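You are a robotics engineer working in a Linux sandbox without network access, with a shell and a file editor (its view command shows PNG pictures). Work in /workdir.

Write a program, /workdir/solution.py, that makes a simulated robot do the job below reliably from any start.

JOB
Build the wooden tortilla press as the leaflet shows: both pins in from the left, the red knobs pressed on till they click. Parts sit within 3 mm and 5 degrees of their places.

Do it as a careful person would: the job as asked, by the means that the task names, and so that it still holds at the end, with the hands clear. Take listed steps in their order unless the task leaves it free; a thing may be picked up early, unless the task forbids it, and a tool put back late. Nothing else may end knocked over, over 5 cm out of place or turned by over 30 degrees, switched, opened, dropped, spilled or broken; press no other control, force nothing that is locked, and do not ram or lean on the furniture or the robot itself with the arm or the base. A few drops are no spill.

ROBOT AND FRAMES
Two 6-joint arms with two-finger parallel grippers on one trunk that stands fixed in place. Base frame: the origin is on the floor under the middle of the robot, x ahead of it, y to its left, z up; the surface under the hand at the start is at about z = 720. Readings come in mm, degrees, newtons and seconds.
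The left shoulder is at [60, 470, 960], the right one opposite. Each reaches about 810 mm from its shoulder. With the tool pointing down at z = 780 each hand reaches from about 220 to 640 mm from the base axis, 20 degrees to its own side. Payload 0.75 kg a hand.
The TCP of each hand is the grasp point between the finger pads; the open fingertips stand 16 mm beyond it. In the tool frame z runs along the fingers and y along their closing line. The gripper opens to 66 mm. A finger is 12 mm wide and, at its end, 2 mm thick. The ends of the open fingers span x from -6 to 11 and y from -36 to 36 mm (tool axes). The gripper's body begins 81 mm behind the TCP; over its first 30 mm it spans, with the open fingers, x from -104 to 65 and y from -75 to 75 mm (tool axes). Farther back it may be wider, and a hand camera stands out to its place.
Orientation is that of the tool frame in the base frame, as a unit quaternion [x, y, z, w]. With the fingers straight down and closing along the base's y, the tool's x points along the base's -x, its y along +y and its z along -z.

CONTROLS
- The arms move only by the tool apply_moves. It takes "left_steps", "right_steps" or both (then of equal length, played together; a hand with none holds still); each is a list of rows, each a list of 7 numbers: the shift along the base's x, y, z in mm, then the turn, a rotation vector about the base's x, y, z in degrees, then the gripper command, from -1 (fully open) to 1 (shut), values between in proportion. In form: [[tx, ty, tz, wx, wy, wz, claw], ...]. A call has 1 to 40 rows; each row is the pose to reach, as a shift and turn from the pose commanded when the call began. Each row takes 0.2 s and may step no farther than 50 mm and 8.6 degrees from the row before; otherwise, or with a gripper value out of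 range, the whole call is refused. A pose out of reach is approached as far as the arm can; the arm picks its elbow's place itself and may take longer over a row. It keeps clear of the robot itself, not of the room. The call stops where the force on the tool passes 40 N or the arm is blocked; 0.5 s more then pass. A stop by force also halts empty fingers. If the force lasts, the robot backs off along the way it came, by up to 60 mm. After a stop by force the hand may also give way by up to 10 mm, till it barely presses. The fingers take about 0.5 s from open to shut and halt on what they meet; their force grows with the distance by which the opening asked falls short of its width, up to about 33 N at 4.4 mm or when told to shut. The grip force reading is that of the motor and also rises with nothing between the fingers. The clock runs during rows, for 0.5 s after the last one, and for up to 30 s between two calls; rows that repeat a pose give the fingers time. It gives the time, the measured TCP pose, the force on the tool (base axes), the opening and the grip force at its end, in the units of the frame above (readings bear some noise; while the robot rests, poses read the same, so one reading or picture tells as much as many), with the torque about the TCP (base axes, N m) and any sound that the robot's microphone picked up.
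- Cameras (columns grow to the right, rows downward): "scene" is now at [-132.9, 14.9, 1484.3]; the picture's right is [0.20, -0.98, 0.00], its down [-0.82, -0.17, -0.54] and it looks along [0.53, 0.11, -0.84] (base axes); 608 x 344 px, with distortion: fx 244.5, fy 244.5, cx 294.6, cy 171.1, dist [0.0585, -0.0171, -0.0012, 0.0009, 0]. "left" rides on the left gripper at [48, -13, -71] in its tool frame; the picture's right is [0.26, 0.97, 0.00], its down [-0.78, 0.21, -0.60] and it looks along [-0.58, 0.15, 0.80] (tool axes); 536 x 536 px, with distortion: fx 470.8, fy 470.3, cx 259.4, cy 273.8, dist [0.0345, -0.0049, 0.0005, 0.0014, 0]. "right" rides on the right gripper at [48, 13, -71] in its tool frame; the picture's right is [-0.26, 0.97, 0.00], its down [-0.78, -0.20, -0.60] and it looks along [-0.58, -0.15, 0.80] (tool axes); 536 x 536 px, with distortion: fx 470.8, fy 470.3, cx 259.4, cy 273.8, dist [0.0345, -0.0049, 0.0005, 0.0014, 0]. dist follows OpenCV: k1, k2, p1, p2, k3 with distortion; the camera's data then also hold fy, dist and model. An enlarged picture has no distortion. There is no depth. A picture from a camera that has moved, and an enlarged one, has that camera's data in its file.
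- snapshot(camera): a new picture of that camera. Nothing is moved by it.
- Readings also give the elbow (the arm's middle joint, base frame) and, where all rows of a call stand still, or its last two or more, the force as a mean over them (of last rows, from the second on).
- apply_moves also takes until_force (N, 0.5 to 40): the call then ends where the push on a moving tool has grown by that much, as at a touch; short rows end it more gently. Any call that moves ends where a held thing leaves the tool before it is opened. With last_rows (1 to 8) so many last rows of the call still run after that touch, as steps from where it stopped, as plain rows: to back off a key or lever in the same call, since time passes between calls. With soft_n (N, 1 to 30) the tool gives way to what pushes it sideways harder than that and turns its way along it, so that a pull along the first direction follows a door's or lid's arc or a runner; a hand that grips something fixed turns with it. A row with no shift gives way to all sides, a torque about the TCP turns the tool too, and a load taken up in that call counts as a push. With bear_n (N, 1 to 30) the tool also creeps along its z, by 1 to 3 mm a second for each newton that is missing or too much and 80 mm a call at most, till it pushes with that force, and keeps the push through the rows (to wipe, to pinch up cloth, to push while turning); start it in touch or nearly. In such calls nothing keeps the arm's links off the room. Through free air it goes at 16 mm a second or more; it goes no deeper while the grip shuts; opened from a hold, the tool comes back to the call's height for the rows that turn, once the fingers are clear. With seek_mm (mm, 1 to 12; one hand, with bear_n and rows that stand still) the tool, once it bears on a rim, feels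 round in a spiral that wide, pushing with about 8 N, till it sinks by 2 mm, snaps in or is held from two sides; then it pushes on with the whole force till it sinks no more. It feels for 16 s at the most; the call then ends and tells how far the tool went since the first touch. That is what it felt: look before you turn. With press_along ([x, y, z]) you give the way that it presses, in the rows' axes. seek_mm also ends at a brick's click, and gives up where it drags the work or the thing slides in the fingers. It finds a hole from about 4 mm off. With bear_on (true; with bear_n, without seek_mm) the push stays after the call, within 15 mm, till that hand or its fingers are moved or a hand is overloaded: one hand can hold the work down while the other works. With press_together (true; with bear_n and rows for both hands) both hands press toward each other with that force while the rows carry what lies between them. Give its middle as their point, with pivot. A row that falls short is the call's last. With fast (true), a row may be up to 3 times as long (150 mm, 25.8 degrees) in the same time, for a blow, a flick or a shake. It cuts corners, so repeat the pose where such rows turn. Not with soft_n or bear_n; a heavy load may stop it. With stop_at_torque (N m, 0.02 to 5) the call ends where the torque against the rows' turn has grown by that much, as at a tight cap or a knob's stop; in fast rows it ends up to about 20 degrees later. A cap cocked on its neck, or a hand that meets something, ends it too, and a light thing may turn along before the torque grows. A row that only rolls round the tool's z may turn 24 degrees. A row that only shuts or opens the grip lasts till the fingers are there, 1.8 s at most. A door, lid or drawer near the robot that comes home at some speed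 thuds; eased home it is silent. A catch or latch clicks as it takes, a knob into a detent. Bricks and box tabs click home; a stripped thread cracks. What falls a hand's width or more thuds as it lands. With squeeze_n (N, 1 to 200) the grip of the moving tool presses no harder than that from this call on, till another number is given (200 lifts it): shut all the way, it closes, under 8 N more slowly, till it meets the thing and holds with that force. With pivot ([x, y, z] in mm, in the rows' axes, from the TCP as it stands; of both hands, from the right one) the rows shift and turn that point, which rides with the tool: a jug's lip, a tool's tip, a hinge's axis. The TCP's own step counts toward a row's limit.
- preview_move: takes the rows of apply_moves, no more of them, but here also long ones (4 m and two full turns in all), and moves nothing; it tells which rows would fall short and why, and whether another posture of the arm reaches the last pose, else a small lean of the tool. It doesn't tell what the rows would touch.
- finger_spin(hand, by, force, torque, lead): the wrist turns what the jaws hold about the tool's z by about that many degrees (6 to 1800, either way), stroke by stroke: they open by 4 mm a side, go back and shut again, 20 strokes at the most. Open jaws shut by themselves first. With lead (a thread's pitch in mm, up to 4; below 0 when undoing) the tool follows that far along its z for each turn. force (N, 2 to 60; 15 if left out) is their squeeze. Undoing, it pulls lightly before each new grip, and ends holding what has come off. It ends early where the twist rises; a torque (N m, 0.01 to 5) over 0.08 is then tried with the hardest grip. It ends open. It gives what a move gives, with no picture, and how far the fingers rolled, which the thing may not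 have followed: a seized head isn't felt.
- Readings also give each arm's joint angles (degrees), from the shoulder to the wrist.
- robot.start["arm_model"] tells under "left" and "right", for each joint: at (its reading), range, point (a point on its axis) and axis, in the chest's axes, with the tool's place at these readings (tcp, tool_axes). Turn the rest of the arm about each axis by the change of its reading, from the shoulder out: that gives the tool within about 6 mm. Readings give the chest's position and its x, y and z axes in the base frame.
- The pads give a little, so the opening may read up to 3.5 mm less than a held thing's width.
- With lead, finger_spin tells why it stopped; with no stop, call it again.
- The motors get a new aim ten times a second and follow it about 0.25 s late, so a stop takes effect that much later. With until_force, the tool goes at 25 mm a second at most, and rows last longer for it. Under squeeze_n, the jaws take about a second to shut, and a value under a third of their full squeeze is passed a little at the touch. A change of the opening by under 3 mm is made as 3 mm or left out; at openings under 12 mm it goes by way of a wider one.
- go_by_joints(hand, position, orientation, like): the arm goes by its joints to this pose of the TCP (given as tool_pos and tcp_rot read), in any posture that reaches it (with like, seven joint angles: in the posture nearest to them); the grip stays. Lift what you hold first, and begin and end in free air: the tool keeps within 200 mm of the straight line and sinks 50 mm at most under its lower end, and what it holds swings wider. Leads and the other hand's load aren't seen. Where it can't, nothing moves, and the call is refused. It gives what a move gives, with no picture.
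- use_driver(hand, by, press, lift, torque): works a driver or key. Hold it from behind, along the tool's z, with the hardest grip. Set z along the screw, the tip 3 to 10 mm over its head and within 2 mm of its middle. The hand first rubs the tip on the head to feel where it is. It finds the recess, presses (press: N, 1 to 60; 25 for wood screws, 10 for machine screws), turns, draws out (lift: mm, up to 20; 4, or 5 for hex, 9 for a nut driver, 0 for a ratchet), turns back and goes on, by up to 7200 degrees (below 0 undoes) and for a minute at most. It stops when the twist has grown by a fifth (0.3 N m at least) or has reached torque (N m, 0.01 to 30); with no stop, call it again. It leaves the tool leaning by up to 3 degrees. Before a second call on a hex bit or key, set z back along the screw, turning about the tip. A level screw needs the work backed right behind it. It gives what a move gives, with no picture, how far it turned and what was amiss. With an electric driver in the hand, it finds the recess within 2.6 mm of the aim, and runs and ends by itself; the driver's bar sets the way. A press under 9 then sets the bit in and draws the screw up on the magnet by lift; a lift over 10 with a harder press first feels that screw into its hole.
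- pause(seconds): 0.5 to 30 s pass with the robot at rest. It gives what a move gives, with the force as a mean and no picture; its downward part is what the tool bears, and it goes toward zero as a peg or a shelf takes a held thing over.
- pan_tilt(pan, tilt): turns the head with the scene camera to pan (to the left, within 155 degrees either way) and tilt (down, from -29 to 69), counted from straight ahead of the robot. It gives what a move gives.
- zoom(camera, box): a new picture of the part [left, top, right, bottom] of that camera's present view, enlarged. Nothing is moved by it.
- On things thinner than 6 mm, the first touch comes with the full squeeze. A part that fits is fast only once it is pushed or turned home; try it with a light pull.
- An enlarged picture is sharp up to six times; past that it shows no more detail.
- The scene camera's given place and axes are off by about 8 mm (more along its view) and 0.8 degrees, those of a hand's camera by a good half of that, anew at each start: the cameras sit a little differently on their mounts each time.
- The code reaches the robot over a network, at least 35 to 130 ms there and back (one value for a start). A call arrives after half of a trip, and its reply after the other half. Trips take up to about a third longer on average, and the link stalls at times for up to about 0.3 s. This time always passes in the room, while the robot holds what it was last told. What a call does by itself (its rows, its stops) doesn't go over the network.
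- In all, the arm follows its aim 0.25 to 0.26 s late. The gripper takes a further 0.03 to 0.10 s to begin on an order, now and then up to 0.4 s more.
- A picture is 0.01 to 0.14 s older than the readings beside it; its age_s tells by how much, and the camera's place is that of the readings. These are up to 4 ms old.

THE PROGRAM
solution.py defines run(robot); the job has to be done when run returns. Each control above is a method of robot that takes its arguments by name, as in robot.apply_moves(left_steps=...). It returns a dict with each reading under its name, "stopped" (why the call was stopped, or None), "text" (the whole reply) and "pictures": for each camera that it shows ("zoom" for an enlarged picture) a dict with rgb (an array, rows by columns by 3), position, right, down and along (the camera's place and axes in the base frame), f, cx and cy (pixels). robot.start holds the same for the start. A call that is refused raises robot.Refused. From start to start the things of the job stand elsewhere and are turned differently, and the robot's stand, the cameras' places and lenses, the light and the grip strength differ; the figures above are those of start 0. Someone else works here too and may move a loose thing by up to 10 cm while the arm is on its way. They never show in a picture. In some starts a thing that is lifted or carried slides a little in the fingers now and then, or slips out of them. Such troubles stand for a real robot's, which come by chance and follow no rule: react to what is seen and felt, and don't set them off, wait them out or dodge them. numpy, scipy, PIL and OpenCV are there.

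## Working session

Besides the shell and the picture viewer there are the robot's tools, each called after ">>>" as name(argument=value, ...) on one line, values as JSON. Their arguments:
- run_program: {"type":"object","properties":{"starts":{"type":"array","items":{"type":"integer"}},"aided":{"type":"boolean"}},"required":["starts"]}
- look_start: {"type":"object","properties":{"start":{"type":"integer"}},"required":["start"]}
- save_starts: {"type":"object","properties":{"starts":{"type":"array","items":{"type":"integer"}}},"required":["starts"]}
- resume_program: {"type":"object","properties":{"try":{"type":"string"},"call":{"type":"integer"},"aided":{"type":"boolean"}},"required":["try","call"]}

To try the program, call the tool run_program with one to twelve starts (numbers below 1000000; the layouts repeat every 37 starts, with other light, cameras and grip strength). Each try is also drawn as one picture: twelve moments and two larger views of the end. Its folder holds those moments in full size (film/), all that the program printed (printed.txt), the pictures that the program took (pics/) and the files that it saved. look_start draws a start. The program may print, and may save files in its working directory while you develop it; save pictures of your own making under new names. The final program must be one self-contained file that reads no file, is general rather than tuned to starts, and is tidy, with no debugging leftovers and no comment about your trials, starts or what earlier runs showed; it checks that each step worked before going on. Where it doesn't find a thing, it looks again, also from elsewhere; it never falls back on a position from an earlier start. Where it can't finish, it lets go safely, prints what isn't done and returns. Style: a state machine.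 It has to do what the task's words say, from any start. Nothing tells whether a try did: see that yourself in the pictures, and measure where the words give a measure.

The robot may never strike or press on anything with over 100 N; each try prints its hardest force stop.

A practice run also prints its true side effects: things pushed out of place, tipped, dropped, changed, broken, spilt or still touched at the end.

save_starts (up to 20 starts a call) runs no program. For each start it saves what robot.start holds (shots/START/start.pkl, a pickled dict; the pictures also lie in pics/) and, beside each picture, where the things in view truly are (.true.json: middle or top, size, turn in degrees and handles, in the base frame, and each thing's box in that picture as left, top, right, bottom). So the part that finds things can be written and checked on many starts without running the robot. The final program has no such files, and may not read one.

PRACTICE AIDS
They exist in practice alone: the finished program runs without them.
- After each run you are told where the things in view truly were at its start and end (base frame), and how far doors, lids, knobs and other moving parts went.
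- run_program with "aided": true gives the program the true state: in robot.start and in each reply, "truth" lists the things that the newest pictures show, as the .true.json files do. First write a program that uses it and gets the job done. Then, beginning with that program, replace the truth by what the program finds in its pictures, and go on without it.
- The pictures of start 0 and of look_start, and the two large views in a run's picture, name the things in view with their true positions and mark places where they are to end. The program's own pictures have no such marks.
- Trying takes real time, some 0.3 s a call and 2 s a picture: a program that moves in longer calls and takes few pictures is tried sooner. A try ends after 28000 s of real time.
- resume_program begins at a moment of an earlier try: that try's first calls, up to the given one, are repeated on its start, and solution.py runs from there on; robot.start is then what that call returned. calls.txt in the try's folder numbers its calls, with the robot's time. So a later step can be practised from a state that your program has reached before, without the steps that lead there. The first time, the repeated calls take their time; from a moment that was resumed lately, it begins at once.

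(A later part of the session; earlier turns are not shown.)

```bash
cd /workdir; cat src/h_job.py
```

```text
# ------------------------------------------------------------------------------------------------ the leaflet

class Mating(NamedTuple):
    """How a kind of part goes to its seat, in the base's axes."""
    hand: str  # the arm that usually does it
    way: np.ndarray  # the direction in which the part goes home
    nose: np.ndarray  # the point of the part that has to be right
    gates: list  # offsets from the seat, in free air, at which the part is lined up
    stages: list  # distances from the seat, in touch, at which the progress is checked
    stride: float = 6  # the longest push, which also limits the force where the part sticks
    slack: float = 1.5  # how far short of its seat the part may be let go


MATINGS = {**dict.fromkeys(("block", "post"), Mating("left", -Z, -TENON * Z, [36 * Z, 18 * Z], [8, 0], slack=3)),
           "lid": Mating("right", -Z, LID_HOLE, [12 * X + 97 * Z, 50 * Z], [36, 17, 5, 0]),
           "bar": Mating("left", -Z, 0 * Z, [32 * Z, 13 * Z], [3, 0]),
           "lever": Mating("right", -Z, LEVER_HOLE, [58 * Z, 38 * Z], [18, 5, 0]),
           "pin": Mating("left", -Y, -PIN_LENGTH * Y, [125 * Y, 103 * Y], [80, 52, 19, 0], 9.5, 6),
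           "knob": Mating("right", Y, 0 * Y, [-33 * Y, -15 * Y], [5])}
# These parts lie flat on what is under them, and nothing but their pin fixes them lengthwise.
SLIDING = ("lid", "lever")
# They have hardly any play between their uprights, so they go in on a slant. For each: the angle, the middle of its
# underside between the uprights, and how far it is from its seat when that is level with their tops.
SLANTS = {"lid": (12, LID_HOLE - 10.6 * Z, 26.6), "lever": (18, LEVER_HOLE - 12 * Z, 28.0)}
# How far a seated part may give when it is touched: blocks and posts rock in their mortises.
PLAY = {**dict.fromkeys(("block", "post"), spread((0.15, 0.15, 0.25), (1.0, 0.6, 0.5))),
        **dict.fromkeys(SLIDING, spread((0.4, 0.3, 0.02), (0.02, 0.02, 0.2))),
        "bar": spread(0.12, 0.2), "knob": spread(0.12, 0.25)}
# How far from its place a seated part is looked for when nothing is taken for known.
AFRESH = {**dict.fromkeys(("block", "post"), spread((0.5, 0.7, 0.1), (1.2, 0.6, 1))),
          **dict.fromkeys(("lid", "bar", "lever"), spread((1, 2, 0.1), (0.5, 0.2, 1.3))),
          "pin": spread((0.5, 2, 0.3), 0.4), "knob": spread(0.3, 0.4)}
SIDEWAYS = spread(Y, X + Z)  # the part of that which the head's camera can judge by itself
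# The point of a part that later parts have to meet.
MEETINGS = {"block": BLOCK_HOLE, "post": POST_HOLE, "lid": np.array([-25.0, 0, 38]), "lever": LEVER_HOLE,
            "pin": -PIN_LENGTH * Y}


class Step(NamedTuple):
    """A step of the leaflet: where the part's origin belongs in the base's axes, and the steps whose parts guide it."""
    name: str
    kind: str
    place: tuple
    guides: tuple = ()


STEPS = [RIGHT_BLOCK := Step("right hinge block", "block", (100, -31.5, 0)),
         LEFT_BLOCK := Step("left hinge block", "block", (100, 31.5, 0)),
         RIGHT_POST := Step("right lever post", "post", (-100, -27.5, 0)),
         LEFT_POST := Step("left lever post", "post", (-100, 27.5, 0)),
         LID := Step("lid", "lid", (15.8, 0, 0), (RIGHT_BLOCK, LEFT_BLOCK)),
         HINGE_PIN := Step("hinge pin", "pin", (100, 42.5, 28.2), (LEFT_BLOCK, LID, RIGHT_BLOCK)),
         Step("hinge knob", "knob", (100, -44.7, 28.2), (HINGE_PIN,)),
         BAR := Step("pressure bar", "bar", (-9.3, 0, 45.2), (LID,)),
         LEVER := Step("lever", "lever", (1, 0, 64.2), (RIGHT_POST, LEFT_POST)),
         LEVER_PIN := Step("lever pin", "pin", (-100, 42.5, 64.5), (LEFT_POST, LEVER, RIGHT_POST)),
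         LEVER_KNOB := Step("lever knob", "knob", (-100, -44.7, 64.5), (LEVER_PIN,))]


# ------------------------------------------------------------------------------------------------ the job

DRAWN_EDGE = 255.0  # the base's near edge comes this far toward the robot
# Where, in the board's axes, a missing part is searched for, and how far forward and inward the camera looks.
REGIONS = [(20, 330, 10), (0, -220, 10), (-200, 170, 0), (-200, -170, 0), (-60, 0, 20), (-190, 400, 0), (-190, -400, 0)]
SIGHTS = [(0.45, 0.35), (0.15, 0.7), (0.7, 0.1)]


class State(enum.Enum):
    SURVEY = enum.auto()
    DRAW_BASE = enum.auto()
    NEXT_STEP = enum.auto()
    TAKE_STOCK = enum.auto()
    PICK = enum.auto()
    SET_ASIDE = enum.auto()
    MATE = enum.auto()
    PUSH_HOME = enum.auto()
    RETURN_BASE = enum.auto()
    TRUE_UP = enum.auto()
    LET_GO = enum.auto()
    REPORT = enum.auto()
    DONE = enum.auto()


# How often a state may be entered for one step of the leaflet before it is given up.
USUAL_ATTEMPTS, ATTEMPTS = 8, {State.NEXT_STEP: 24, State.TAKE_STOCK: 16, State.RETURN_BASE: 24, State.TRUE_UP: 16}


class Job:
    """The state machine. Each state is a method that does its work, checks it, and names the next state."""

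    def __init__(self, robot):
        self.rig = Rig(robot)
        self.bench, self.belief = Bench(self.rig), self.rig.belief
        self.base = self.bench.base
        self.state, self.step, self.arm = State.SURVEY, STEPS[0], self.rig.left
        self.placed, self.clicked, self.attempts = {}, set(), collections.Counter()
        self.eyes, self.exits, self.missed, self.slack = [], {}, set(), 0.0

    def run(self):
        # For each state: its work, the state that follows trouble, and the one that follows when it is given up.
        table = {State.SURVEY: (self.survey, State.SURVEY, State.REPORT),
                 State.DRAW_BASE: (self.draw_base, State.DRAW_BASE, State.RETURN_BASE),
                 State.NEXT_STEP: (self.next_step, State.NEXT_STEP, State.LET_GO),
                 State.TAKE_STOCK: (self.take_stock, State.TAKE_STOCK, State.LET_GO),
                 State.PICK: (self.pick, State.TAKE_STOCK, State.LET_GO),
                 State.SET_ASIDE: (self.set_aside, State.TAKE_STOCK, State.LET_GO),
                 State.MATE: (self.mate, State.TAKE_STOCK, State.LET_GO),
                 State.PUSH_HOME: (self.push_home, State.TAKE_STOCK, State.LET_GO),
                 State.LET_GO: (self.let_go, State.LET_GO, State.RETURN_BASE),
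                 State.RETURN_BASE: (self.return_base, State.RETURN_BASE, State.TRUE_UP),
                 State.TRUE_UP: (self.true_up, State.TRUE_UP, State.REPORT),
                 State.REPORT: (self.report, State.REPORT, State.DONE)}
        while self.state is not State.DONE:
            work, retry, give_up = table[self.state]
            key = (self.state, self.step)
            self.attempts[key] += 1
            if self.attempts[key] > ATTEMPTS.get(self.state, USUAL_ATTEMPTS):
                self.state = give_up
                continue
            try:
                self.state = work()
            except Exception as trouble:
                print(f"{self.state.name.lower()} ({self.step.name}): {trouble}")
                self.state = retry
            self.withdraw()

    # ---------------------------------------------------------------- looking

    def look(self, at, arms=None, width=260):
        """Looks at a spot with the head and the hands. Gives the views and the share of each body's edges found."""
        views = [self.rig.shoot(arm, at, width) for arm in (None, *(self.eyes if arms is None else arms))]
        return views, self.bench.fit(views)

    def loosen_press(self, moved):
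        self.belief.loosen(self.base, moved * spread((1, 1, 0.15), (0.1, 0.2, 0.4)))
        for step, part in self.placed.items():
            if step.kind == "pin":
                self.thread(step, part, 0, 0.4 * moved)
            else:
                self.belief.loosen(part, moved * PLAY[part.kind] * (1 if self.eyes else SIDEWAYS))

    def look_at_base(self, at, moved):
        """Looks at a spot of the press, which may have moved by some millimetres, or more if the views do not fit."""
        self.loosen_press(moved)
        saved = self.belief.save()
        views, shares = self.look(at, width=300)
        if self.state is State.LET_GO:
            return views, shares
        for _ in range(2):
            if shares.get(self.base, 1) < 0.85:
                self.loosen_press(1.5)
                shares = self.bench.fit(views)
        if shares.get(self.base, 1) < 0.7:
            self.belief.restore(saved)
            views.append(self.rig.shoot(None, self.base.middle, 420))
            shares = self.bench.find_base(views)
        pinned = {guide for step in self.placed if step.kind == "pin" for guide in step.guides}
        fast = pinned | self.clicked | ({BAR} if LEVER in self.placed else set())
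        for step, part in self.placed.items():
            if shares.get(part, 1) > 0.6:
                continue
            least = max(self.bench.merit(part, views, shares) + 0.1, 0.35)
            seated = [(self.seat(step), spread(1.2, 1.2), pose(part.middle))]
            if step.kind != "pin" and self.bench.choose(part, views, seated, part.parent, least):
                continue
            if shares[part] < 0.45:
                self.belief.loosen(part, spread(1.5, 1.5))
            loose = step.kind != "pin" and step not in fast
            if loose and not self.covered(part, views, shares) and self.bench.merit(part, views, shares, 1) < -0.1:
                self.find_nearby(part, views)
        return views, shares

    def covered(self, part, views, shares):
        """Whether a part is mostly out of sight, or another has gone astray so close by that it may hide it."""
        others = [other for other in self.bench.parts if other not in self.placed.values()]
        return (max(self.belief.exposure(view, part) for view in views) < 0.45
                or any(length(other.middle - part.middle) < SHAPES[other.kind].size + 40
                       for other in others if not other.known or shares.get(other, 1) < 0.5))

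    def find_nearby(self, part, views):
        """Looks for a part close to where it was put. If it is not there, its step is to be done again."""
        if not self.bench.choose(part, views, [(part.pose, spread(4, 5), pose(part.middle))], part.parent, 0.35):
            part.known, self.placed = False, {step: other for step, other in self.placed.items() if other is not part}
            raise Trouble(f"the {part.kind} is not where it was put")

    def watch(self, moved):
        """Looks at the part in the working hand and at what lies round it. Tells whether it is still held as it was."""
        arm, part = self.arm, self.arm.held
        self.check_hold(arm)
        before = part.local
        self.belief.loosen(part, (0.4 + moved) * spread((0.5, 0.1, 0.5), (0.15, 0.8, 0.15)), arm.pose)
        views, shares = self.look_at_base(carry(part.pose, MATINGS[part.kind].nose), moved)
        hidden = part.kind == "pin" and apart(part.pose, self.seat(self.step))[0] < 75
        if shares.get(part, 0) < 0.85 and not hidden and not self.bench.find_in_hand(arm, views, shares):
            raise Trouble(f"the {part.kind} is not to be seen in the hand")
        distance, angle = mismatch(part.kind, before, part.local)
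        return distance < 6 and angle < 7

    def check_hold(self, arm):
        if arm.held and abs(arm.gap + 1.5 - arm.grasp.width) > 4.5:
            part, arm.held = arm.held, None
            self.belief.put(part, self.bench.board, part.pose, spread(1, 1))
            part.known = False
            raise Trouble(f"the {part.kind} has slipped from the fingers")

    def search(self, parts, centre, radius, sights):
        """Looks at a region from one side after another, till the parts are found."""
        arm = self.rig.left if centre[1] > self.bench.board.at[1] else self.rig.right
        self.rig.park(self.rig.other(arm))
        for forward_share, inward_share in sights:
            if (T := self.rig.vantage(arm, centre, (forward_share, -inward_share * arm.side, -1), 380)) is None:
                continue
            self.rig.travel(arm, T)
            views, _ = self.look(centre, [arm], 350)
            self.find(parts, views, centre, radius)
            if all(part.known for part in parts):
                return

    def find(self, parts, views, centre, radius):
        for part in parts:
            part.known = part.known or self.bench.find_in_stock(part, views)
        for part in parts:
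            if not part.known and not self.bench.find_in_stock(part, views):
                self.bench.find(part, views, centre, radius)

    def follow_up(self, views, shares, wanted):
        """Searches for loose parts that are not where they were. Tells whether all is as it was."""
        same = True
        for part in self.bench.parts:
            amiss = shares.get(part, 0) < 0.65 if part is wanted else shares.get(part, 1) < 0.25
            if amiss and part.root is self.rig.room and part not in self.placed.values():
                before = part.pose
                found = self.bench.find_again(part, views)
                distance, angle = mismatch(part.kind, before, part.pose) if found else (np.inf, 0)
                same = same and distance < 4 and angle < 5
        return same

    def locate(self):
        """The parts that could serve the present step.

        A part that has gone missing is searched for where it was, so that no hand runs into it, and all over if the
        step needs it.
        """
        parts = [part for part in self.bench.parts if part.kind == self.step.kind and part not in self.placed.values()]
        mating, seat, board = MATINGS[self.step.kind], self.seat(self.step), self.bench.board.pose
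        for part in self.bench.parts:
            lost = not part.known and part in parts
            if lost and mismatch(part.kind, part.pose, seat)[0] < length(mating.gates[0]) + 30:
                views, _ = self.look_at_base(seat[:3, 3], 1)
                depths = range(0, int(length(mating.gates[-1])), 8)
                guesses = [(seat @ pose(-depth * mating.way), spread(3, 3), seat) for depth in depths]
                self.bench.choose(part, views, guesses, self.base, 0.45)
            if part.known:
                self.missed.discard(part)
            elif part in parts or part not in self.missed:
                self.missed.add(part)
                self.search([part], np.r_[part.middle[:2], board[2, 3] + 10], 170, SIGHTS)
        for centre in carry(board, REGIONS):
            if not any(part.known for part in parts):
                self.search(parts[:1], centre, 170, SIGHTS[:2])
        near = [part for part in parts if part.known and mismatch(part.kind, part.pose, seat)[0] < 30]
        return near or [part for part in parts if part.known]

    # ---------------------------------------------------------------- seats

    def seat(self, step, guides=None):
        """The pose that a step's part should have, given where the parts that guide it truly are."""
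        offset, guides = np.zeros(3), [guide for guide in guides or step.guides if guide in self.placed]
        for guide in guides:
< truncated lines 272-724 >
        """Sets the right fingers against the top of the block or post that a pin enters last, so that it cannot tip.

        They leave room for the left hand to come to a pose with its jaws this far open.
        """
        upright = self.placed[step.guides[-1]]
        point = MEETINGS[upright.kind] + (0, SHAPES[upright.kind].skin[:, 1].min(), 10)
        left_hand = [(kind, left_pose @ T) for kind, T in hand_pieces("left", opening)]
        self.set_fingers(upright, {self.rig.right: point}, -self.way("pin"), keep_off=left_hand)
        self.loosen_press(1)
        self.eyes = [self.rig.left]

    def touch_pin(self, step):
        """Sets the left fingers on a pin's head and pushes the pin home; they stay there."""
        pin, way, arm = self.placed[step], self.way("pin"), self.rig.left
        short = self.misfit(step, pin)[0]
        ahead = short * way * (short > PIN_THROUGH)
        self.set_fingers(pin, {arm: PIN_HEAD * Y}, way, ahead)
        if ahead.any() and not self.rig.right.held:
            self.back_upright(step, shifted(arm.pose, ahead), 0)
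        self.push_pin(step)

    def push_pin(self, step):
        """Pushes a pin home with the left fingers, which are on its head. Where it sticks, the head is rubbed round."""
        rig, pin, way, arm = self.rig, self.placed[step], self.way("pin"), self.rig.left
        radii, short = [3.5, 3, 2.5, 2], max(self.misfit(step, pin)[0], 0)
        for _ in range(8 + int(short / 8)):
            stroke = min(short + 1.2, MATINGS["pin"].stride) * way
            if short > PIN_THROUGH:
                aside = carry(pin.pose, PIN_HEAD * Y) - carry(arm.pose, FINGERTIP)
                stroke += (aside - (aside @ way) * way).clip(-2, 2)
            made = self.shove({arm: stroke}, way, 1.5, 5)[arm] @ way
            self.thread(step, pin, min(made, short), 1 + abs(made) / 3)
            self.look_at_base(pin.at, 1.5)
            before, short = short, self.misfit(step, pin)[0]
            if short < 1.3:
                return
            if short > max(before - 4, PIN_THROUGH):
                if not radii:
                    break
                self.rub_pin(step, radii.pop())
                short = self.misfit(step, pin)[0]
        raise Trouble("the pin does not go home")

    def rub_pin(self, step, radius):
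        """Takes the left fingers back to the middle of a pin's head, and rubs it round under a light push."""
        rig, pin, way, arm = self.rig, self.placed[step], self.way("pin"), self.rig.left
        start = carry(arm.pose, FINGERTIP)
        aside = carry(pin.pose, PIN_HEAD * Y) - start
        rig.settle(arm, shifted(arm.pose, aside - (aside @ way + 4) * way), way=way, free=False)
        rig.press({arm: (shifted(arm.pose, (start - carry(arm.pose, FINGERTIP)) @ way * way), FINGERTIP, way)}, 0, 1)
        rig.move({arm: arm.circling(FINGERTIP, way, radius)}, {arm: (FINGERTIP, 4 * way)})
        self.note_exit(arm, arm.pose, way)
        self.thread(step, pin, max((carry(arm.pose, FINGERTIP) - start) @ way, 0), 2)

    def snap_knob(self, knob, goal):
        """Presses knob and pin together, harder and harder, till the knob is heard to take.

        The joints' leads show in the force reading, so they shrink as the force grows.
        """
        rig, left, right = self.rig, self.rig.left, self.rig.right
        pin, backing, way = self.placed[self.step.guides[0]], left.q, self.way("knob")
        for force in (4, 9, 14, 18, 22, 26, 30, 34):
            T, nose, _ = goal()
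            done = rig.move({right: right.correction(T, nose, 3), left: [backing]},
                            {right: (nose, force * way, np.interp(force, (10, 26), (1, 0))),
                             left: (FINGERTIP, -force * way, 0)})
            if "snap" in rig.heard or "click" in rig.heard:
                self.clicked.add(self.step)
                self.belief.put(knob, pin, self.seat(self.step), spread(0.3, 0.4))
                self.placed[self.step], right.held = knob, None
            if self.step in self.clicked or not done:
                break
        rig.move({right: [right.q], left: [left.q]}, {right: (), left: ()})
        self.thread(self.step.guides[0], pin, 0, 1.5)
        if not done and self.step not in self.clicked:
            self.note_exit(left, left.pose, -way)
            self.exits[right] = (None, [shifted(right.pose, -22 * way), shifted(right.pose, 30 * Z - 30 * way)])
            self.loosen_press(4)
            raise Trouble("the push on the knob was stopped")

    def ease_pin(self, step):
        """The push on its knob may have taken a pin to the end of its play. The left fingers push it back halfway."""
        pin, way, arm = self.placed[step], self.way("pin"), self.rig.left
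        if (surplus := self.misfit(step, pin)[0] - PIN_PLAY / 2) > 0.5:
            self.thread(step, pin, min(self.shove({arm: surplus * way}, way, 0, 3)[arm] @ way, surplus), 1)

    def push_home(self):
        """Pushes a pin, or a knob on its pin, the rest of the way with shut fingers."""
        step, part, right = self.step, self.placed[self.step], self.rig.right
        self.rig.park(right)
        self.touch_pin(step if step.kind == "pin" else step.guides[0])
        if step.kind == "knob" and step not in self.clicked:
            self.rig.heard = ""
            self.set_fingers(part, {right: -KNOB_LENGTH * Y}, self.way("knob"))
            T = shifted(right.pose, self.misfit(step, part)[0] * self.way("knob"))
            self.belief.loosen(part, spread((0.3, 3, 0.3), 1))
            self.snap_knob(part, lambda: (T, FINGERTIP, None))
            self.withdraw(right)
            self.look_at_base(part.at, 1)
        return State.NEXT_STEP

    def let_go(self):
        """The job cannot be finished: what the hands hold is set down."""
        self.arm = next((arm for arm in self.rig.arms if arm.held), None)
        if self.arm is None:
            return State.RETURN_BASE
        self.set_aside()
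        return State.LET_GO

    def return_base(self):
        """Slides the base home with two fingertips on its near face, and nudges it aside where a bracket is in the way.

        A nudge leaves more slack for the next decision and a push that stalls less, so that neither goes on for ever.
        """
        rig, bench = self.rig, self.bench
        self.eyes = []
        rig.park(*rig.arms)
        self.look_at_board(0.3)
        if bench.base_is_home:
            return State.TRUE_UP
        if hitch := bench.hitch(self.slack):
            end, aim = hitch
            self.slack, side = max(self.slack + 1, 0), np.sign(bench.base_ends[end, 1] - aim)
            self.nudge(self.base, ((-60, 55)[end], 85 * side, -13), side, lambda: bench.base_ends[end, 1] - aim, 9)
            return State.RETURN_BASE
        # The near edge lies on the table at first. When the base tips on to the board, the fingers have to be set anew.
        edge = bench.base_ends[0, 2]
        low, height = (True, 8) if edge < -3 else (False, 21)
        points = {arm: np.array([-120, 70 * arm.side, height - edge - BASE_THICKNESS]) for arm in rig.arms}
        self.set_fingers(self.base, points, X, (-bench.along - 110 * low) * X)
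        self.eyes, touches = [], dict.fromkeys(points, -np.inf)
        for _ in TRACK:
            before, (stop, ends) = bench.along, bench.course()
            self.slide_base(points, touches, height, stop, ends)
            if low and stop > -130:
                break
            self.look_at_board(0.3)
            stalled = bench.along - before < 0.3 * (stop - before)
            self.slack = min(self.slack, 0) - 1.5 if stalled else 0.0
            slipped = any(abs(carry(inv(self.base.pose) @ arm.pose, FINGERTIP)[1]) > 83 for arm in points)
            if stalled or slipped or bench.base_is_home or bench.hitch(self.slack):
                break
        self.belief.loosen(self.base, spread((1, 1, 2), (0.5, 1, 0.5)))
        return State.RETURN_BASE

    def look_at_board(self, moved):
        """The board is not fixed, and a push on the base may move it."""
        board = self.bench.board
        self.belief.loosen(board, spread((1.3, 1.3, 0), (0, 0, 0.2)))
        self.rig.look([self.rig.shoot(None, board.at, 560)], [board])
        return self.look_at_base(self.base.at, moved)

    def slide_base(self, points, touches, height, stop, ends):
        """Pushes the base on to a stage of its course, with the fingertips at a height.

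        `touches` keeps how far each fingertip has ever come in the base's axes; one that is short of it has lost touch.
        """
        board, (near, far) = self.bench.board, ends
        course = pose((stop, (near + far) / 2, 0), (far - near) / 240 / DEGREE * Z) @ pose(-stop * X)
        target = shifted(board.pose @ course @ resting_base(min(stop, -2)), max(stop + 2, 0) * X)
        moves, gaps = {}, {}
        for arm, point in points.items():
            tip = carry(arm.pose, FINGERTIP)
            depth, aside, _ = carry(inv(self.base.pose), tip)
            touches[arm] = max(touches[arm], depth)
            moves[arm], gaps[arm] = carry(target, point) - carry(self.base.pose, point), touches[arm] - depth
            moves[arm][1] += np.clip(aside * arm.side, 56, 74) * arm.side - aside
            moves[arm][2] = board.at[2] + height - tip[2]
        moves = {arm: move + min(gaps[arm] - min(gaps.values()), 6) * X for arm, move in moves.items()}
        lacking = np.mean([moves[arm] - made for arm, made in self.shove(moves, X, 1.5, 7).items()], axis=0)
        self.belief.put(self.base, board, shifted(target, -lacking[0] * X), spread((2.5, 2.5, 2), (0.5, 1.5, 1)))

    def nudge(self, body, point, side, error, most):
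        """Pushes a body sideways at a point on its left (1) or right (-1), as long as that lessens an error."""
        arm, way = self.rig.left if side > 0 else self.rig.right, -side * Y
        self.set_fingers(body, {arm: point}, way)
        errors, made = [np.inf, np.inf], 1.0
        while True:
            if body is self.base:
                self.belief.loosen(body, spread((0.5, 0.5 + made / 2, 1.5), (0.5, 0.7, 0.2 + made / 4)))
            self.look_at_board(0.3 if body is self.base else 2 + made / 2)
            errors.append(side * error())
            if not 0.45 < errors[-1] < errors[-3] - 0.3:
                return
            made = abs(self.shove({arm: min(0.65 * errors[-1], 5) * way}, way, most / 9, most)[arm] @ way)

    def inspect(self):
        """Has a fresh look at the press with the hands clear, fitting each part from its place. Gives the shares."""
        self.eyes = []
        self.rig.park(*self.rig.arms)
        self.look_at_board(0.3)
        for step, part in self.placed.items():
            self.belief.put(part, part.parent, self.base.pose @ pose(step.place), AFRESH[step.kind], pose(part.middle))
        for _ in range(2):
            _, shares = self.look_at_base(self.base.at + 30 * Z, 1.5)
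        return shares

    def true_up(self):
        """The parts have play sideways: brings the pins, the lid with the bar, and the lever over the base's middle.

        A touch may also make things worse, so each further one needs a greater offset to call for it.
        """
        if LEVER_KNOB not in self.clicked:
            return State.REPORT
        self.inspect()

        def offset(step):
            return self.placed[step].local[1, 3] - step.place[1] - PIN_PLAY / 2 * (step.kind == "pin")

        for step, most in ((HINGE_PIN, 2.0), (LEVER_PIN, 2.0), (BAR, 2.0), (LEVER, 1.7)):
            if abs(offset(step)) < most + 0.25 * self.attempts[step] or self.attempts[step] > 4:
                continue
            self.attempts[step] += 1
            side = np.sign(offset(step))
            if step == LEVER:
                self.centre_lever()
            elif step == BAR:
                self.square_lid(side)
            elif side > 0:
                self.nudge(self.placed[step], PIN_HEAD * Y, side, lambda: offset(step), 4)
            else:
                self.nudge(self.placed[STEPS[STEPS.index(step) + 1]], -KNOB_LENGTH * Y, side, lambda: offset(step), 4)
            return State.TRUE_UP
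        return State.REPORT

    def square_lid(self, side):
        """The lid is as wide as the base. The flat of a finger pushes it from one side till it meets the base too."""
        lid, arm, way = self.placed[LID], self.rig.left if side > 0 else self.rig.right, -side * Y
        point = np.array([-70, 85 * side, -8])
        self.set_fingers(lid, {arm: point}, way, rotations=FLATS[side])
        self.shove({arm: (side * carry(lid.local, point)[1] - 85 + 2) * way}, way, 1, 4)

    def centre_lever(self):
        """Closes the fingers lightly on the lever with the hand over the middle of the base, which draws it there."""
        rig, lever, spare = self.rig, self.placed[LEVER], 8
        planner, place = Planner(rig, self.bench, lever), self.base.pose @ pose(LEVER.place)
        holds = [Grasp(shifted(grasp.pose, -nearer * X), grasp.width + spare, grasp.cost + nearer / 15)
                 for grasp in grasps("lever") for nearer in (0, 15, 30)
                 if abs(grasp.pose[1, 1]) > 0.9 and grasp.cost < MAKESHIFT]
        stances = (planner.stance(arm, hold, place, LIFTS, least=1.0) for arm in rig.arms for hold in holds)
        stance = min(filter(None, stances), key=lambda stance: stance.price, default=None)
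        if stance is None:
            raise Trouble("the fingers cannot get at the lever")
        arm, over = stance.arm, inv(self.base.pose) @ stance.tool
        self.hover(stance, lever)
        self.look_at_base(lever.middle, 0.5)
        self.reach_in(stance, lever, inv(lever.local) @ over)
        self.look_at_base(lever.middle, 0.5)
        for _ in range(5):
            if abs(carry(inv(self.base.pose) @ arm.pose, FINGERTIP)[1]) > 0.5:
                rig.move({arm: arm.correction(self.base.pose @ over, FINGERTIP, 2)})
        rig.grip(arm, stance.grasp.width - spare - 1)

    def report(self):
        """Takes the hands clear, has a last look, and says what is not done."""
        try:
            shares, undone = self.inspect(), []
        except Trouble as trouble:
            if self.attempts[self.state, self.step] < 3:
                raise
            shares, undone = {}, [f"the last check ({trouble})"]
        for step in STEPS:
            part, place = self.placed.get(step), self.base.pose @ pose(step.place)
            seen = part and shares.get(part, 1) > 0.5
            distance, angle = mismatch(step.kind, part.pose, place) if seen else (np.inf, np.inf)
            if distance > 3 or angle > 5 or (step.kind == "knob" and step not in self.clicked):
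                undone.append(step.name)
        if not self.bench.base_is_home:
            undone.append("base back in its brackets")
        print("Not done: " + ", ".join(undone) if undone else "The tortilla press is built.")
        return State.DONE


def run(robot):
    Job(robot).run()
```

```bash
cd /workdir; sed -n 270,500p src/h_job.py
```

```text
        offset, guides = np.zeros(3), [guide for guide in guides or step.guides if guide in self.placed]
        for guide in guides:
            meeting = MEETINGS[guide.kind]
            offset += (carry(self.placed[guide].local, meeting) - meeting - guide.place) / len(guides)
        return self.base.pose @ pose(step.place + offset * (1, step.kind != "pin", 1))

    def misfit(self, step, part):
        """How far a part is short of its seat, how far its nose is beside it, and by how much the part is turned."""
        mating, seat = MATINGS[step.kind], self.seat(step)
        points = np.array([SHAPES[step.kind].middle, mating.nose])
        middle, nose = points - carry(inv(seat) @ part.pose, points)
        return middle @ mating.way, length(np.cross(nose, mating.way)), mismatch(part.kind, part.pose, seat)[1]

    def sits(self, step, part, tolerance):
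        short, aside, angle = self.misfit(step, part)
        if step.kind in ("pin", "knob"):
            return short < tolerance if step.kind == "pin" else step in self.clicked
        return abs(short) < MATINGS[step.kind].slack + 1.3 and aside < tolerance and angle < 4.5

    def thread(self, step, pin, on, doubt):
        """Notes that a pin lies in its holes and has gone further by `on`, which adds to the doubt about its depth."""
        short = self.misfit(step, pin)[0] - on
        T = self.seat(step) @ pose(short * Y - 0.5 * Z)
        doubt = np.sqrt(doubt**2 + self.belief.doubt(pin, self.base, pin.at)[1, 1])
        deviations = spread((0.5, doubt, 0.4), 0.4 + max(short, 0) / 40)
        self.belief.put(pin, self.base, T, deviations, T @ pose(-(85 + short) / 2 * Y))

    def is_threaded(self, step, part):
        """Whether a part is a pin whose tip has passed the first upright and is well inside the next hole."""
        return step.kind == "pin" and self.misfit(step, part)[0] < {"block": 71, "post": 63}[step.guides[0].kind]

    def berth(self):
        """Where the hand needs room to hold the step's part: at its seat, or where a pin meets a leaning upright."""
        if self.step.kind != "pin":
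            return self.seat(self.step)
        guide = self.step.guides[0]
        lean = carry(self.placed[guide].local, MEETINGS[guide.kind] + 15 * Z)[1] - guide.place[1]
        return self.seat(self.step) @ pose(max(lean, 0) * Y)

    def gates(self):
        return [self.base.pose[:3, :3] @ gate for gate in MATINGS[self.step.kind].gates]

    def way(self, kind):
        return self.base.pose[:3, :3] @ MATINGS[kind].way

    # ---------------------------------------------------------------- getting clear

    def withdraw(self, *arms):
        """Takes hands out of tight places by the ways noted for them, opening those that hold nothing."""
        for arm in arms or list(self.exits):
            opening, poses = self.exits.pop(arm, (None, []))
            try:
                self.check_hold(arm)
            except Trouble as trouble:
                print(trouble)
            try:
                if opening and not arm.held and arm.opening < opening - 1:
                    self.rig.grip(arm, opening)
                if poses:
                    self.rig.follow(arm, *poses, step=8)
            except (Trouble, self.rig.robot.Refused) as trouble:
                print(f"drawing back: {trouble}")

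    def release(self, stance, part, parent):
        """Lets go of a part and draws back. Unless its place is known for sure, it is looked for there."""
        arm, doubtful = stance.arm, part.parent is stance.arm.tool
        back = standoff(part.kind, inv(part.pose) @ arm.pose)
        if doubtful:
            self.belief.put(part, parent, part.pose, spread(1.0, 1.5), pose(part.middle))
        arm.held, self.exits[arm] = None, (stance.opening, [arm.pose @ pose(-back * Z)])
        self.withdraw(arm)
        views, shares = self.look_at_base(part.middle, 0.5)
        if doubtful and self.bench.merit(part, views, shares) < 0.35:
            self.find_nearby(part, views)

    def set_fingers(self, body, points, way, ahead=0 * X, keep_off=(), rotations=POKES):
        """Sets shut fingers on a body, ready to push along `way`; `points` gives each arm's point in the body's axes.

        Two hands keep to their own sides of a screen thought between them.
        """
        relative, spot = {}, carry(body.pose, list(points.values())).mean(axis=0)
        for arm, point in points.items():
            screen = [("screen", pose(spot, (90 - 90 * arm.side) * Z))] * (len(points) - 1)
            T = touching(self.rig, arm, body, carry(body.pose, point), way, ahead, [*keep_off, *screen], rotations)
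            relative[arm], arm.opening = inv(body.pose) @ T, 0
            self.rig.travel(arm, shifted(T, 45 * Z - 7 * way))
            self.eyes = [*dict.fromkeys([*self.eyes, arm])]
        self.look_at_base(spot, 0.3)
        for arm in points:
            T = body.pose @ relative[arm]
            self.note_exit(arm, T, way)
            self.rig.follow(arm, shifted(T, -6 * way), step=8)
            self.rig.settle(arm, shifted(T, -5 * way), way=way)
        self.look_at_base(spot, 0.3)
        self.rig.press({arm: (body.pose @ relative[arm], FINGERTIP, way) for arm in points}, 0, 1)

    def note_exit(self, arm, T, way):
        self.exits[arm] = (None, [shifted(T, -6 * way), shifted(T, 45 * Z - 7 * way)])

    def shove(self, moves, way, first, most):
        """Pushes on with the fingers that are set, each by its shift. Gives the shifts that were made."""
        before = {arm: carry(arm.pose, FINGERTIP) for arm in moves}
        self.rig.press({arm: (shifted(arm.pose, by), FINGERTIP, way) for arm, by in moves.items()}, first, most, 0.5)
        for arm in moves:
            self.note_exit(arm, arm.pose, way)
        return {arm: carry(arm.pose, FINGERTIP) - before[arm] for arm in moves}

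    # ---------------------------------------------------------------- the states

    def survey(self):
        """Finds the board and the parts, and how the cameras sit on the hands."""
        rig, bench = self.rig, self.bench
        attempt = self.attempts[self.state, self.step] - 1
        rig.anchor()
        rig.move({arm: arm.swing(arm.q, inverse(arm.side, PARK[arm.name])) for arm in rig.arms})
        rig.turn_head((0, 10, -10)[attempt % 3], 52 - 3 * (attempt // 3))
        if self.look(bench.board.at, [], 650)[1].get(bench.board, 0) < 0.4:
            raise Trouble("the board is not to be seen")
        views = [rig.shoot(None, carry(bench.board.pose, (0, -230, 10)), 330)]
        for arm in rig.arms:
            sight = (0.5 - 0.15 * (attempt % 3), -(0.4 - 0.2 * (attempt % 2)) * arm.side, -1)
            T = rig.vantage(arm, carry(bench.board.pose, (-20, (160 - 10 * attempt) * arm.side, 10)), sight, 360)
            rig.travel(arm, T if T is not None else PARK[arm.name])
        for arm in rig.arms:
            views.append(rig.shoot(arm))
            arm.sighted = arm.sighted or rig.fit_camera_mount(arm, views[-1])
            if not arm.sighted:
                raise Trouble(f"the {arm.name} camera does not show its fingers well")
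        saved = self.belief.save()
        found = self.belief.fit(views, bench.things + rig.left.fingers + rig.right.fingers, (1.3, 0.5, 0.2))
        if min(found.get((view, self.base), (0, 0))[1] for view in views[1:]) < 0.8:
            self.belief.restore(saved)
            raise Trouble("the hands' pictures do not match the board")
        for side, centre in ((-1, (0, -230, 10)), (1, (20, 340, 20))):
            parts = [part for part in bench.parts if SIDES[MATINGS[part.kind].hand] == side]
            for part in parts:
                part.known = part.known or (side < 0 and bench.find_in_stock(part, views))
            if not all(part.known for part in parts):
                self.search(parts, carry(bench.board.pose, centre), 185, SIGHTS)
        return State.DRAW_BASE

    def draw_base(self):
        """Pinches the wall between a near mortise and the base's edge, lifts it over the brackets and draws it near."""
        rig, bench, board = self.rig, self.bench, self.bench.board
        goal = DRAWN_EDGE + 120 - board.at[0]
        if bench.along < goal + 15:
            return State.NEXT_STEP
        options = []
        for arm, lean in itertools.product(rig.arms, (0, 4, 8, 12, 17)):
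            wall, rotation = np.array([-113.75, (28 - lean / 6) * arm.side, -9.5]), pointing(-90 * arm.side, lean)
            grasp = shifted(rotation, wall - carry(rotation, FINGERTIP))
            options.append((arm.strain(self.base.pose @ grasp) + lean / 12, arm, wall, grasp))
        _, arm, wall, grasp = min(options, key=lambda option: option[0])
        rig.park(rig.other(arm))
        self.eyes, arm.opening = [arm], 21.5
        rig.travel(arm, self.base.pose @ shifted(grasp, 45 * Z))
        for height in (45, 16):
            rig.settle(arm, self.base.pose @ shifted(grasp, height * Z), tolerance=1.5)
            self.look_at_base(carry(self.base.pose, wall), 0)
        rig.settle(arm, self.base.pose @ shifted(grasp, 13 * Z), tolerance=0.7, way=Z)
        self.exits[arm] = (21.5, [shifted(arm.pose, 25 * Z)])
        if rig.press({arm: (self.base.pose @ grasp, FINGERTIP, -Z)}, 0, 2) > 3:
            raise Trouble("the finger does not go into the mortise")
        rig.grip(arm, 0)
        if not 8 < arm.gap < 16:
            raise Trouble("the fingers have missed the base")
        level, poses = board.at[2] + BRACKET_HEIGHT + BASE_THICKNESS + wall[2], []
        for along in np.linspace(min(bench.along, -2), goal, 12):
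            spot = carry(board.pose @ resting_base(along), wall)
            height = max(spot[2] + np.interp(along, (-112, 0), (1, 5)), level)
            tilt = np.interp(along, (-112, 0), (1.5, 3))
            poses.append(pose(np.r_[spot[:2], height], tilt * Y) @ shifted(grasp, -wall))
        try:
            start = carry(arm.pose, FINGERTIP)
            lifted = shifted(poses[0], (start - carry(poses[0], FINGERTIP)) * (X + Y) + X)
            if rig.press({arm: (lifted, FINGERTIP, Z)}, 4, 16, 2) > 4:
                spot = start
            else:
                rig.move({arm: arm.line(*poses[1:], step=7)}, {arm: (FINGERTIP, 3 * Z - 2 * X)})
                spot = carry(board.pose @ resting_base(carry(inv(board.pose) @ arm.pose, FINGERTIP)[0] + 116), wall)
            rig.press({arm: (shifted(arm.pose, (spot - carry(arm.pose, FINGERTIP)) * Z), FINGERTIP, -Z)}, -2, 1, 2)
        finally:
            self.exits[arm] = (21.5, [shifted(arm.pose, 14 * Z), shifted(arm.pose, (10, 0, 50))])
            tip = carry(inv(board.pose) @ arm.pose, FINGERTIP)
            T = shifted(board.pose @ resting_base(tip[0] + 116), (tip[1] - wall[1]) * Y)
            self.belief.put(self.base, board, T, spread((3, 3, 1), (0.5, 1, 2)))
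        self.withdraw()
        self.look_at_base(self.base.at, 0)
        return State.DRAW_BASE

    def next_step(self):
        """Goes through the leaflet to the first step that is not done. The latest part must suit the one to come."""
        self.eyes = []
        for step in STEPS:
            self.step = step
            if step not in self.placed:
                self.arm = next((arm for arm in self.rig.arms if arm.held), None)
                if self.arm is None:
                    return State.PICK
                return State.MATE if self.arm.held.kind == step.kind else State.SET_ASIDE
            latest = step == list(self.placed)[-1]
            if not self.sits(step, self.placed[step], 2.8):
                if step.kind == "pin" or (step.kind == "knob" and self.misfit(step, self.placed[step])[1] < 6):
                    return State.PUSH_HOME
                if latest:
                    del self.placed[step]
                    return State.NEXT_STEP
        return State.RETURN_BASE

    def take_stock(self):
        """After trouble: takes the hands away and finds out where the base is, and what lies loose on it."""
        self.eyes = []
        self.rig.park(*self.rig.arms)
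        views, shares = self.look_at_board(1)
        for part in self.bench.parts:
            if part.known and part.parent is self.base and part not in self.placed.values():
                self.follow_up(views, shares, part)
        return State.NEXT_STEP

    def plan(self, parts):
        """The part to take and the stance in which to take it: straight to its seat if that is easy, else by a rest."""
        mating, options = MATINGS[self.step.kind], []
        usual = [arm for arm in self.rig.arms if arm.name == mating.hand and not arm.held]
        for arms in (usual, [arm for arm in self.rig.arms if not arm.held]):
            for part in parts:
                planner = Planner(self.rig, self.bench, part)
                stocked = any(length(part.at - carry(self.bench.board.pose, place)) < 5 for place in STOCK[part.kind])
                fixed = part.parent is self.base or (stocked and part.kind in ("block", "post", "pin", "knob"))
                picks = planner.stances(arms, part.pose, LIFTS, SKEWS[:1] if fixed else SKEWS, least=0.6)
                places = planner.stances(arms, self.berth(), self.gates())
                options.append((*planner.direct(picks, places, mating.nose, self.way(part.kind)), part))
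```

```bash
cd /workdir; sed -n 500,730p src/h_job.py
```

```text
                options.append((*planner.direct(picks, places, mating.nose, self.way(part.kind)), part))
                if arms is not usual:
                    cost, pick, _ = planner.staged(picks.values(), places.values())
                    options.append((cost + 3, pick, part))
            cost, stance, part = min(options, key=lambda option: option[0])
            if cost < 12:
                break
        if cost == np.inf:
            for part in parts:
                part.known = False
            raise Trouble(f"no grasp suits the {self.step.kind}")
        return part, stance

    def pick(self):
        """Takes the step's part and lifts it."""
        rig, parts = self.rig, self.locate()
        if not parts:
            raise Trouble(f"no {self.step.kind} is to be found")
        tolerance = 1.2 if self.step.kind in SLIDING else 2
        if parts[0].parent is self.base and self.step.kind != "pin" and self.sits(self.step, parts[0], tolerance):
            self.placed[self.step] = parts[0]
            return State.NEXT_STEP
        part, stance = self.plan(parts)
        planned, arm = part.pose, stance.arm
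        self.hover(stance, part)
        self.belief.loosen(part, spread((0.7, 0.7, 0.1), (0.1, 0.1, 1)), pose(part.middle))
        views, shares = self.look(part.middle, width=300)
        same = self.follow_up(views, shares, part)
        distance, angle = mismatch(part.kind, planned, part.pose)
        if not same or distance > 8 or angle > 45:
            return State.PICK
        self.reach_in(stance, part, inv(planned) @ stance.tool)
        rig.grip(arm, 0)
        if abs(arm.gap + 1.5 - stance.grasp.width) > 4.5:
            raise Trouble(f"the fingers have missed the {part.kind}")
        self.take(part, stance.grasp.pose)
        arm.grasp = stance.grasp
        arm.unsettle(1)
        self.exits[arm] = (stance.opening, [shifted(arm.pose, lift) for lift in LIFTS[::-1]])
        self.withdraw()
        return State.MATE if arm.held else State.NEXT_STEP

    def hover(self, stance, part):
        """Takes an open hand to where it stands off from a part, and the other one out of the way."""
        self.arm, self.eyes, stance.arm.opening = stance.arm, [stance.arm], stance.opening
        self.rig.park(self.rig.other(self.arm))
        self.rig.travel(self.arm, stance.tool @ pose(-standoff(part.kind, inv(part.pose) @ stance.tool) * Z))

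    def reach_in(self, stance, part, grasp):
        """Puts the open fingers round a part, with the tool at this pose in the part's axes."""
        T, back = part.pose @ grasp, pose(-standoff(part.kind, grasp) * Z)
        self.exits[self.arm] = (stance.opening, [T @ back])
        self.rig.settle(self.arm, T @ back, tolerance=1.5, way=T[:3, 2])
        self.rig.follow(self.arm, T @ pose(-3 * Z), step=7)
        self.rig.settle(self.arm, T)

    def take(self, part, grasp):
        """Notes that the working hand holds a part, with the tool at about this pose in the part's axes."""
        arm = self.arm
        deviations = spread((1.8, 0.3, 1.8), (0.7, 2.5, 0.7))
        self.belief.put(part, arm.tool, arm.pose @ inv(grasp), deviations, arm.pose @ pose(8 * Z))
        arm.held = part

    def held_grasp(self):
        return Grasp(inv(self.arm.held.local), self.arm.grasp.width)

    def set_aside(self):
        """Sets the held part down on the table, in a pose from which a better grasp can be had."""
        rig, arm, part = self.rig, self.arm, self.arm.held
        planner = Planner(rig, self.bench, part)
        places = planner.stances(rig.arms, self.berth(), self.gates()) if part.kind == self.step.kind else {}
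        hold = [Stance(0.0, arm, self.held_grasp(), part.pose, arm.pose, 0.0)]
        rest = planner.staged(hold, places.values(), 0.2)[2] or planner.staged(hold, [], 0.2)[2]
        if rest is None:
            raise Trouble(f"there is no place to set the {part.kind} down")
        rig.park(rig.other(arm))
        self.eyes, spot = [arm], inv(self.bench.board.pose) @ rest.part
        rig.travel(arm, shifted(rest.tool, LIFTS[0]))
        for height in (LIFTS[0], 10 * Z):
            rig.settle(arm, shifted(self.bench.board.pose @ spot, height) @ inv(part.local), tolerance=1.5)
            self.watch(0)
        self.exits[arm] = (rest.opening, [shifted(arm.pose, 30 * Z)])
        rig.press({arm: (shifted(self.bench.board.pose @ spot, -3 * Z) @ inv(part.local), FINGERTIP, -Z)}, 0, 2)
        part.local = inv(arm.pose) @ toppled(part.kind, part.pose)
        self.release(rest, part, self.bench.board)
        return State.NEXT_STEP

    def mate(self):
        """Carries the held part to its seat, lines it up, presses it in by stages and lets go."""
        rig, step, arm, part = self.rig, self.step, self.arm, self.arm.held
        mating, self.eyes = MATINGS[step.kind], [arm]
        rig.park(rig.other(arm))
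        self.watch(0)
        rig.work_free(arm)
        stance = Planner(rig, self.bench, part).stance(arm, self.held_grasp(), self.berth(), self.gates(), least=0.2)
        if stance is None or arm.grasp.cost >= MAKESHIFT:
            return State.SET_ASIDE
        self.take(part, inv(self.berth()) @ stance.tool)

        def goal(offset):
            """The tool's pose, the nose and the way. A pin is steered by the hole that it has to enter next."""
            ahead = step.guides[np.digitize(offset[1], (79, 51))] if step.kind == "pin" else None
            T = self.seat(step, ahead and [ahead]) @ pose(offset) @ inv(part.local)
            return T, carry(part.local, mating.nose), self.way(step.kind)

        if step.kind == "knob":
            self.touch_pin(step.guides[0])
        if step.kind == "pin":
            self.back_upright(step, stance.tool, stance.opening)
        if step.kind in SLIDING:
            self.post_watcher(stance)
        rig.travel(arm, goal(mating.gates[0])[0])
        for gate in mating.gates:
            for _ in range(4):
                T, nose, way = goal(gate)
                rig.settle(arm, T, nose, 2.5 if gate is mating.gates[0] else 1.0, way)
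                self.exits[arm] = (stance.opening, [goal(mating.gates[0])[0]])
                if not self.watch(0):
                    return State.MATE
                if apart(T, goal(gate)[0])[0] < (8 if gate is mating.gates[0] else 2.0):
                    break
        T, nose, way = goal(mating.gates[-1])
        rig.settle(arm, T, nose, 0.6, way)
        rig.heard = ""
        for depth in mating.stages:
            self.exits[arm] = (stance.opening, [goal(gate)[0] for gate in mating.gates[::-1]])
            if step.kind in SLANTS and depth < SLANTS[step.kind][2] < self.misfit(step, part)[0]:
                self.edge_in()
            if not self.insert(goal, depth):
                break
            if depth and step.kind in SLIDING:
                rig.settle(arm, *goal(depth * Z)[:2], 0.6, way if depth > 25 else self.way("pin"), free=False)
        if step.kind == "knob":
            self.snap_knob(part, lambda: goal(0 * Z))
        if step.kind in SLIDING:
            self.trim(stance)
        if step.kind == "pin":
            self.thread(step, part, 0, 1)
        self.placed[step] = part
        self.release(stance, part, self.placed[step.guides[0]] if step.kind == "knob" else self.base)
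        if step in self.clicked:
            self.ease_pin(step.guides[0])
        return State.NEXT_STEP

    def edge_in(self):
        """Dips one lower edge of the held part between the uprights, leans it on one, and sinks as it rolls level."""
        rig, arm, part = self.rig, self.arm, self.arm.held
        angle, pivot, height = SLANTS[part.kind]

        def goal(aside, up, slant=angle):
            T = pose(pivot + (0, aside * arm.side, height + up), -slant * arm.side * X) @ pose(-pivot)
            return self.seat(self.step) @ T @ inv(part.local), carry(part.local, pivot)

        rig.follow(arm, goal(-3, 10)[0], step=8)
        rig.settle(arm, *goal(-3, 10), free=False)
        if not self.watch(0.3):
            raise Trouble(f"the {part.kind} has shifted in the fingers")
        for aside, up in ((-3, -0.5), (2.5, -0.5), (2, -4.5)):
            rig.settle(arm, *goal(aside, up), 0.8, free=False)
        rig.move({arm: arm.line(goal(1, -10, 0)[0], step=5)}, {arm: ()})

    def insert(self, goal, depth):
        """Presses the held part on to a stage. Where it sticks, it is eased back, lined up again and rubbed round.

        Gives False for a pin that is stuck deep. Drawing that back could take an upright along, so it is to be let go,
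        which frees it in its holes, and pushed on with a fingertip.
        """
        rig, arm, mating = self.rig, self.arm, MATINGS[self.step.kind]
        trouble = "does not go in"
        for radius in (0, 0, 2, 3.5):
            if radius:
                _, nose, way = goal(0 * Z)
                rig.move({arm: arm.circling(nose, way, radius)}, {arm: (nose, 4 * way)})
            short = self.misfit(self.step, arm.held)[0]
            for stop in np.linspace(short, depth, 2 + int(max(short - depth, 0) / mating.stride))[1:]:
                if rig.press({arm: goal(-stop * mating.way)}, 1, 4) > 3:
                    break
            if not self.watch(1):
                trouble = "has shifted in the fingers"
                break
            short = self.misfit(self.step, arm.held)[0]
            if short < depth + (2.5 if depth else mating.slack):
                return True
            T, nose, way = goal(-(short + 1.5) * mating.way)
            rig.move({arm: arm.correction(T, nose, 0.6)}, {arm: (nose, 0 * Z)})
        if not self.is_threaded(self.step, arm.held):
            raise Trouble(f"the {self.step.kind} {trouble}")
        return False

    def trim(self, stance):
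        """Lets the part lie, looks whether its hole lines up, and slides it along with a fresh pinch till it does."""
        rig, arm, part = self.rig, self.arm, self.arm.held
        offset, grasp, arm.held = inv(self.seat(self.step)) @ part.pose, inv(part.local), None
        for _ in range(4):
            flat = self.seat(self.step) @ pose(offset[:3, 3] * (1, 1, 0), turn_of(offset) * Z)
            self.belief.put(part, self.base, flat, spread((2, 1, 0.15), (0.1, 0.1, 0.8)))
            rig.grip(arm, stance.opening)
            self.look_at_base(carry(part.pose, MATINGS[part.kind].nose), 0.5)
            offset = inv(self.seat(self.step)) @ part.pose
            if abs(offset[0, 3]) < 0.8 and abs(part.local[1, 3]) < 1.8:
                return
            rig.settle(arm, shifted(part.pose @ grasp, 1.5 * Z))
            rig.grip(arm, 0)
            aside = (inv(self.base.pose) @ arm.pose @ inv(grasp))[1, 3]
            shift = -self.base.pose[:3, :3] @ (offset[0, 3], aside, 0)
            rig.settle(arm, shifted(arm.pose, shift), tolerance=0.4, free=False)
            offset[:2, 3] = 0
        self.belief.loosen(part, spread((2, 1, 0), (0, 0, 0.8)))

    def post_watcher(self, stance):
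        """The working hand hides the lid or lever as it goes in, so the other hand's camera watches from the side."""
        arm, other, part = self.arm, self.rig.other(self.arm), self.arm.held
        pieces = [*hand_pieces(arm.name, stance.opening), (part.kind, part.local)]
        swept = [(kind, shifted(stance.tool, gate) @ T) for gate in (0 * Z, *self.gates()) for kind, T in pieces]
        spot = carry(self.seat(self.step), 0.6 * MATINGS[part.kind].nose + 12 * Z)
        if other.held:
            return
        other.opening = WIDE_OPEN
        for distance in (270, 330, 400):
            if (T := self.rig.vantage(other, spot, (0.1, -other.side, -0.6), distance, swept)) is not None:
                self.rig.travel(other, T)
                self.eyes = [arm, other]
                return

    def back_upright(self, step, left_pose, opening):
        """Sets the right fingers against the top of the block or post that a pin enters last, so that it cannot tip.

        They leave room for the left hand to come to a pose with its jaws this far open.
        """
        upright = self.placed[step.guides[-1]]
        point = MEETINGS[upright.kind] + (0, SHAPES[upright.kind].skin[:, 1].min(), 10)
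```

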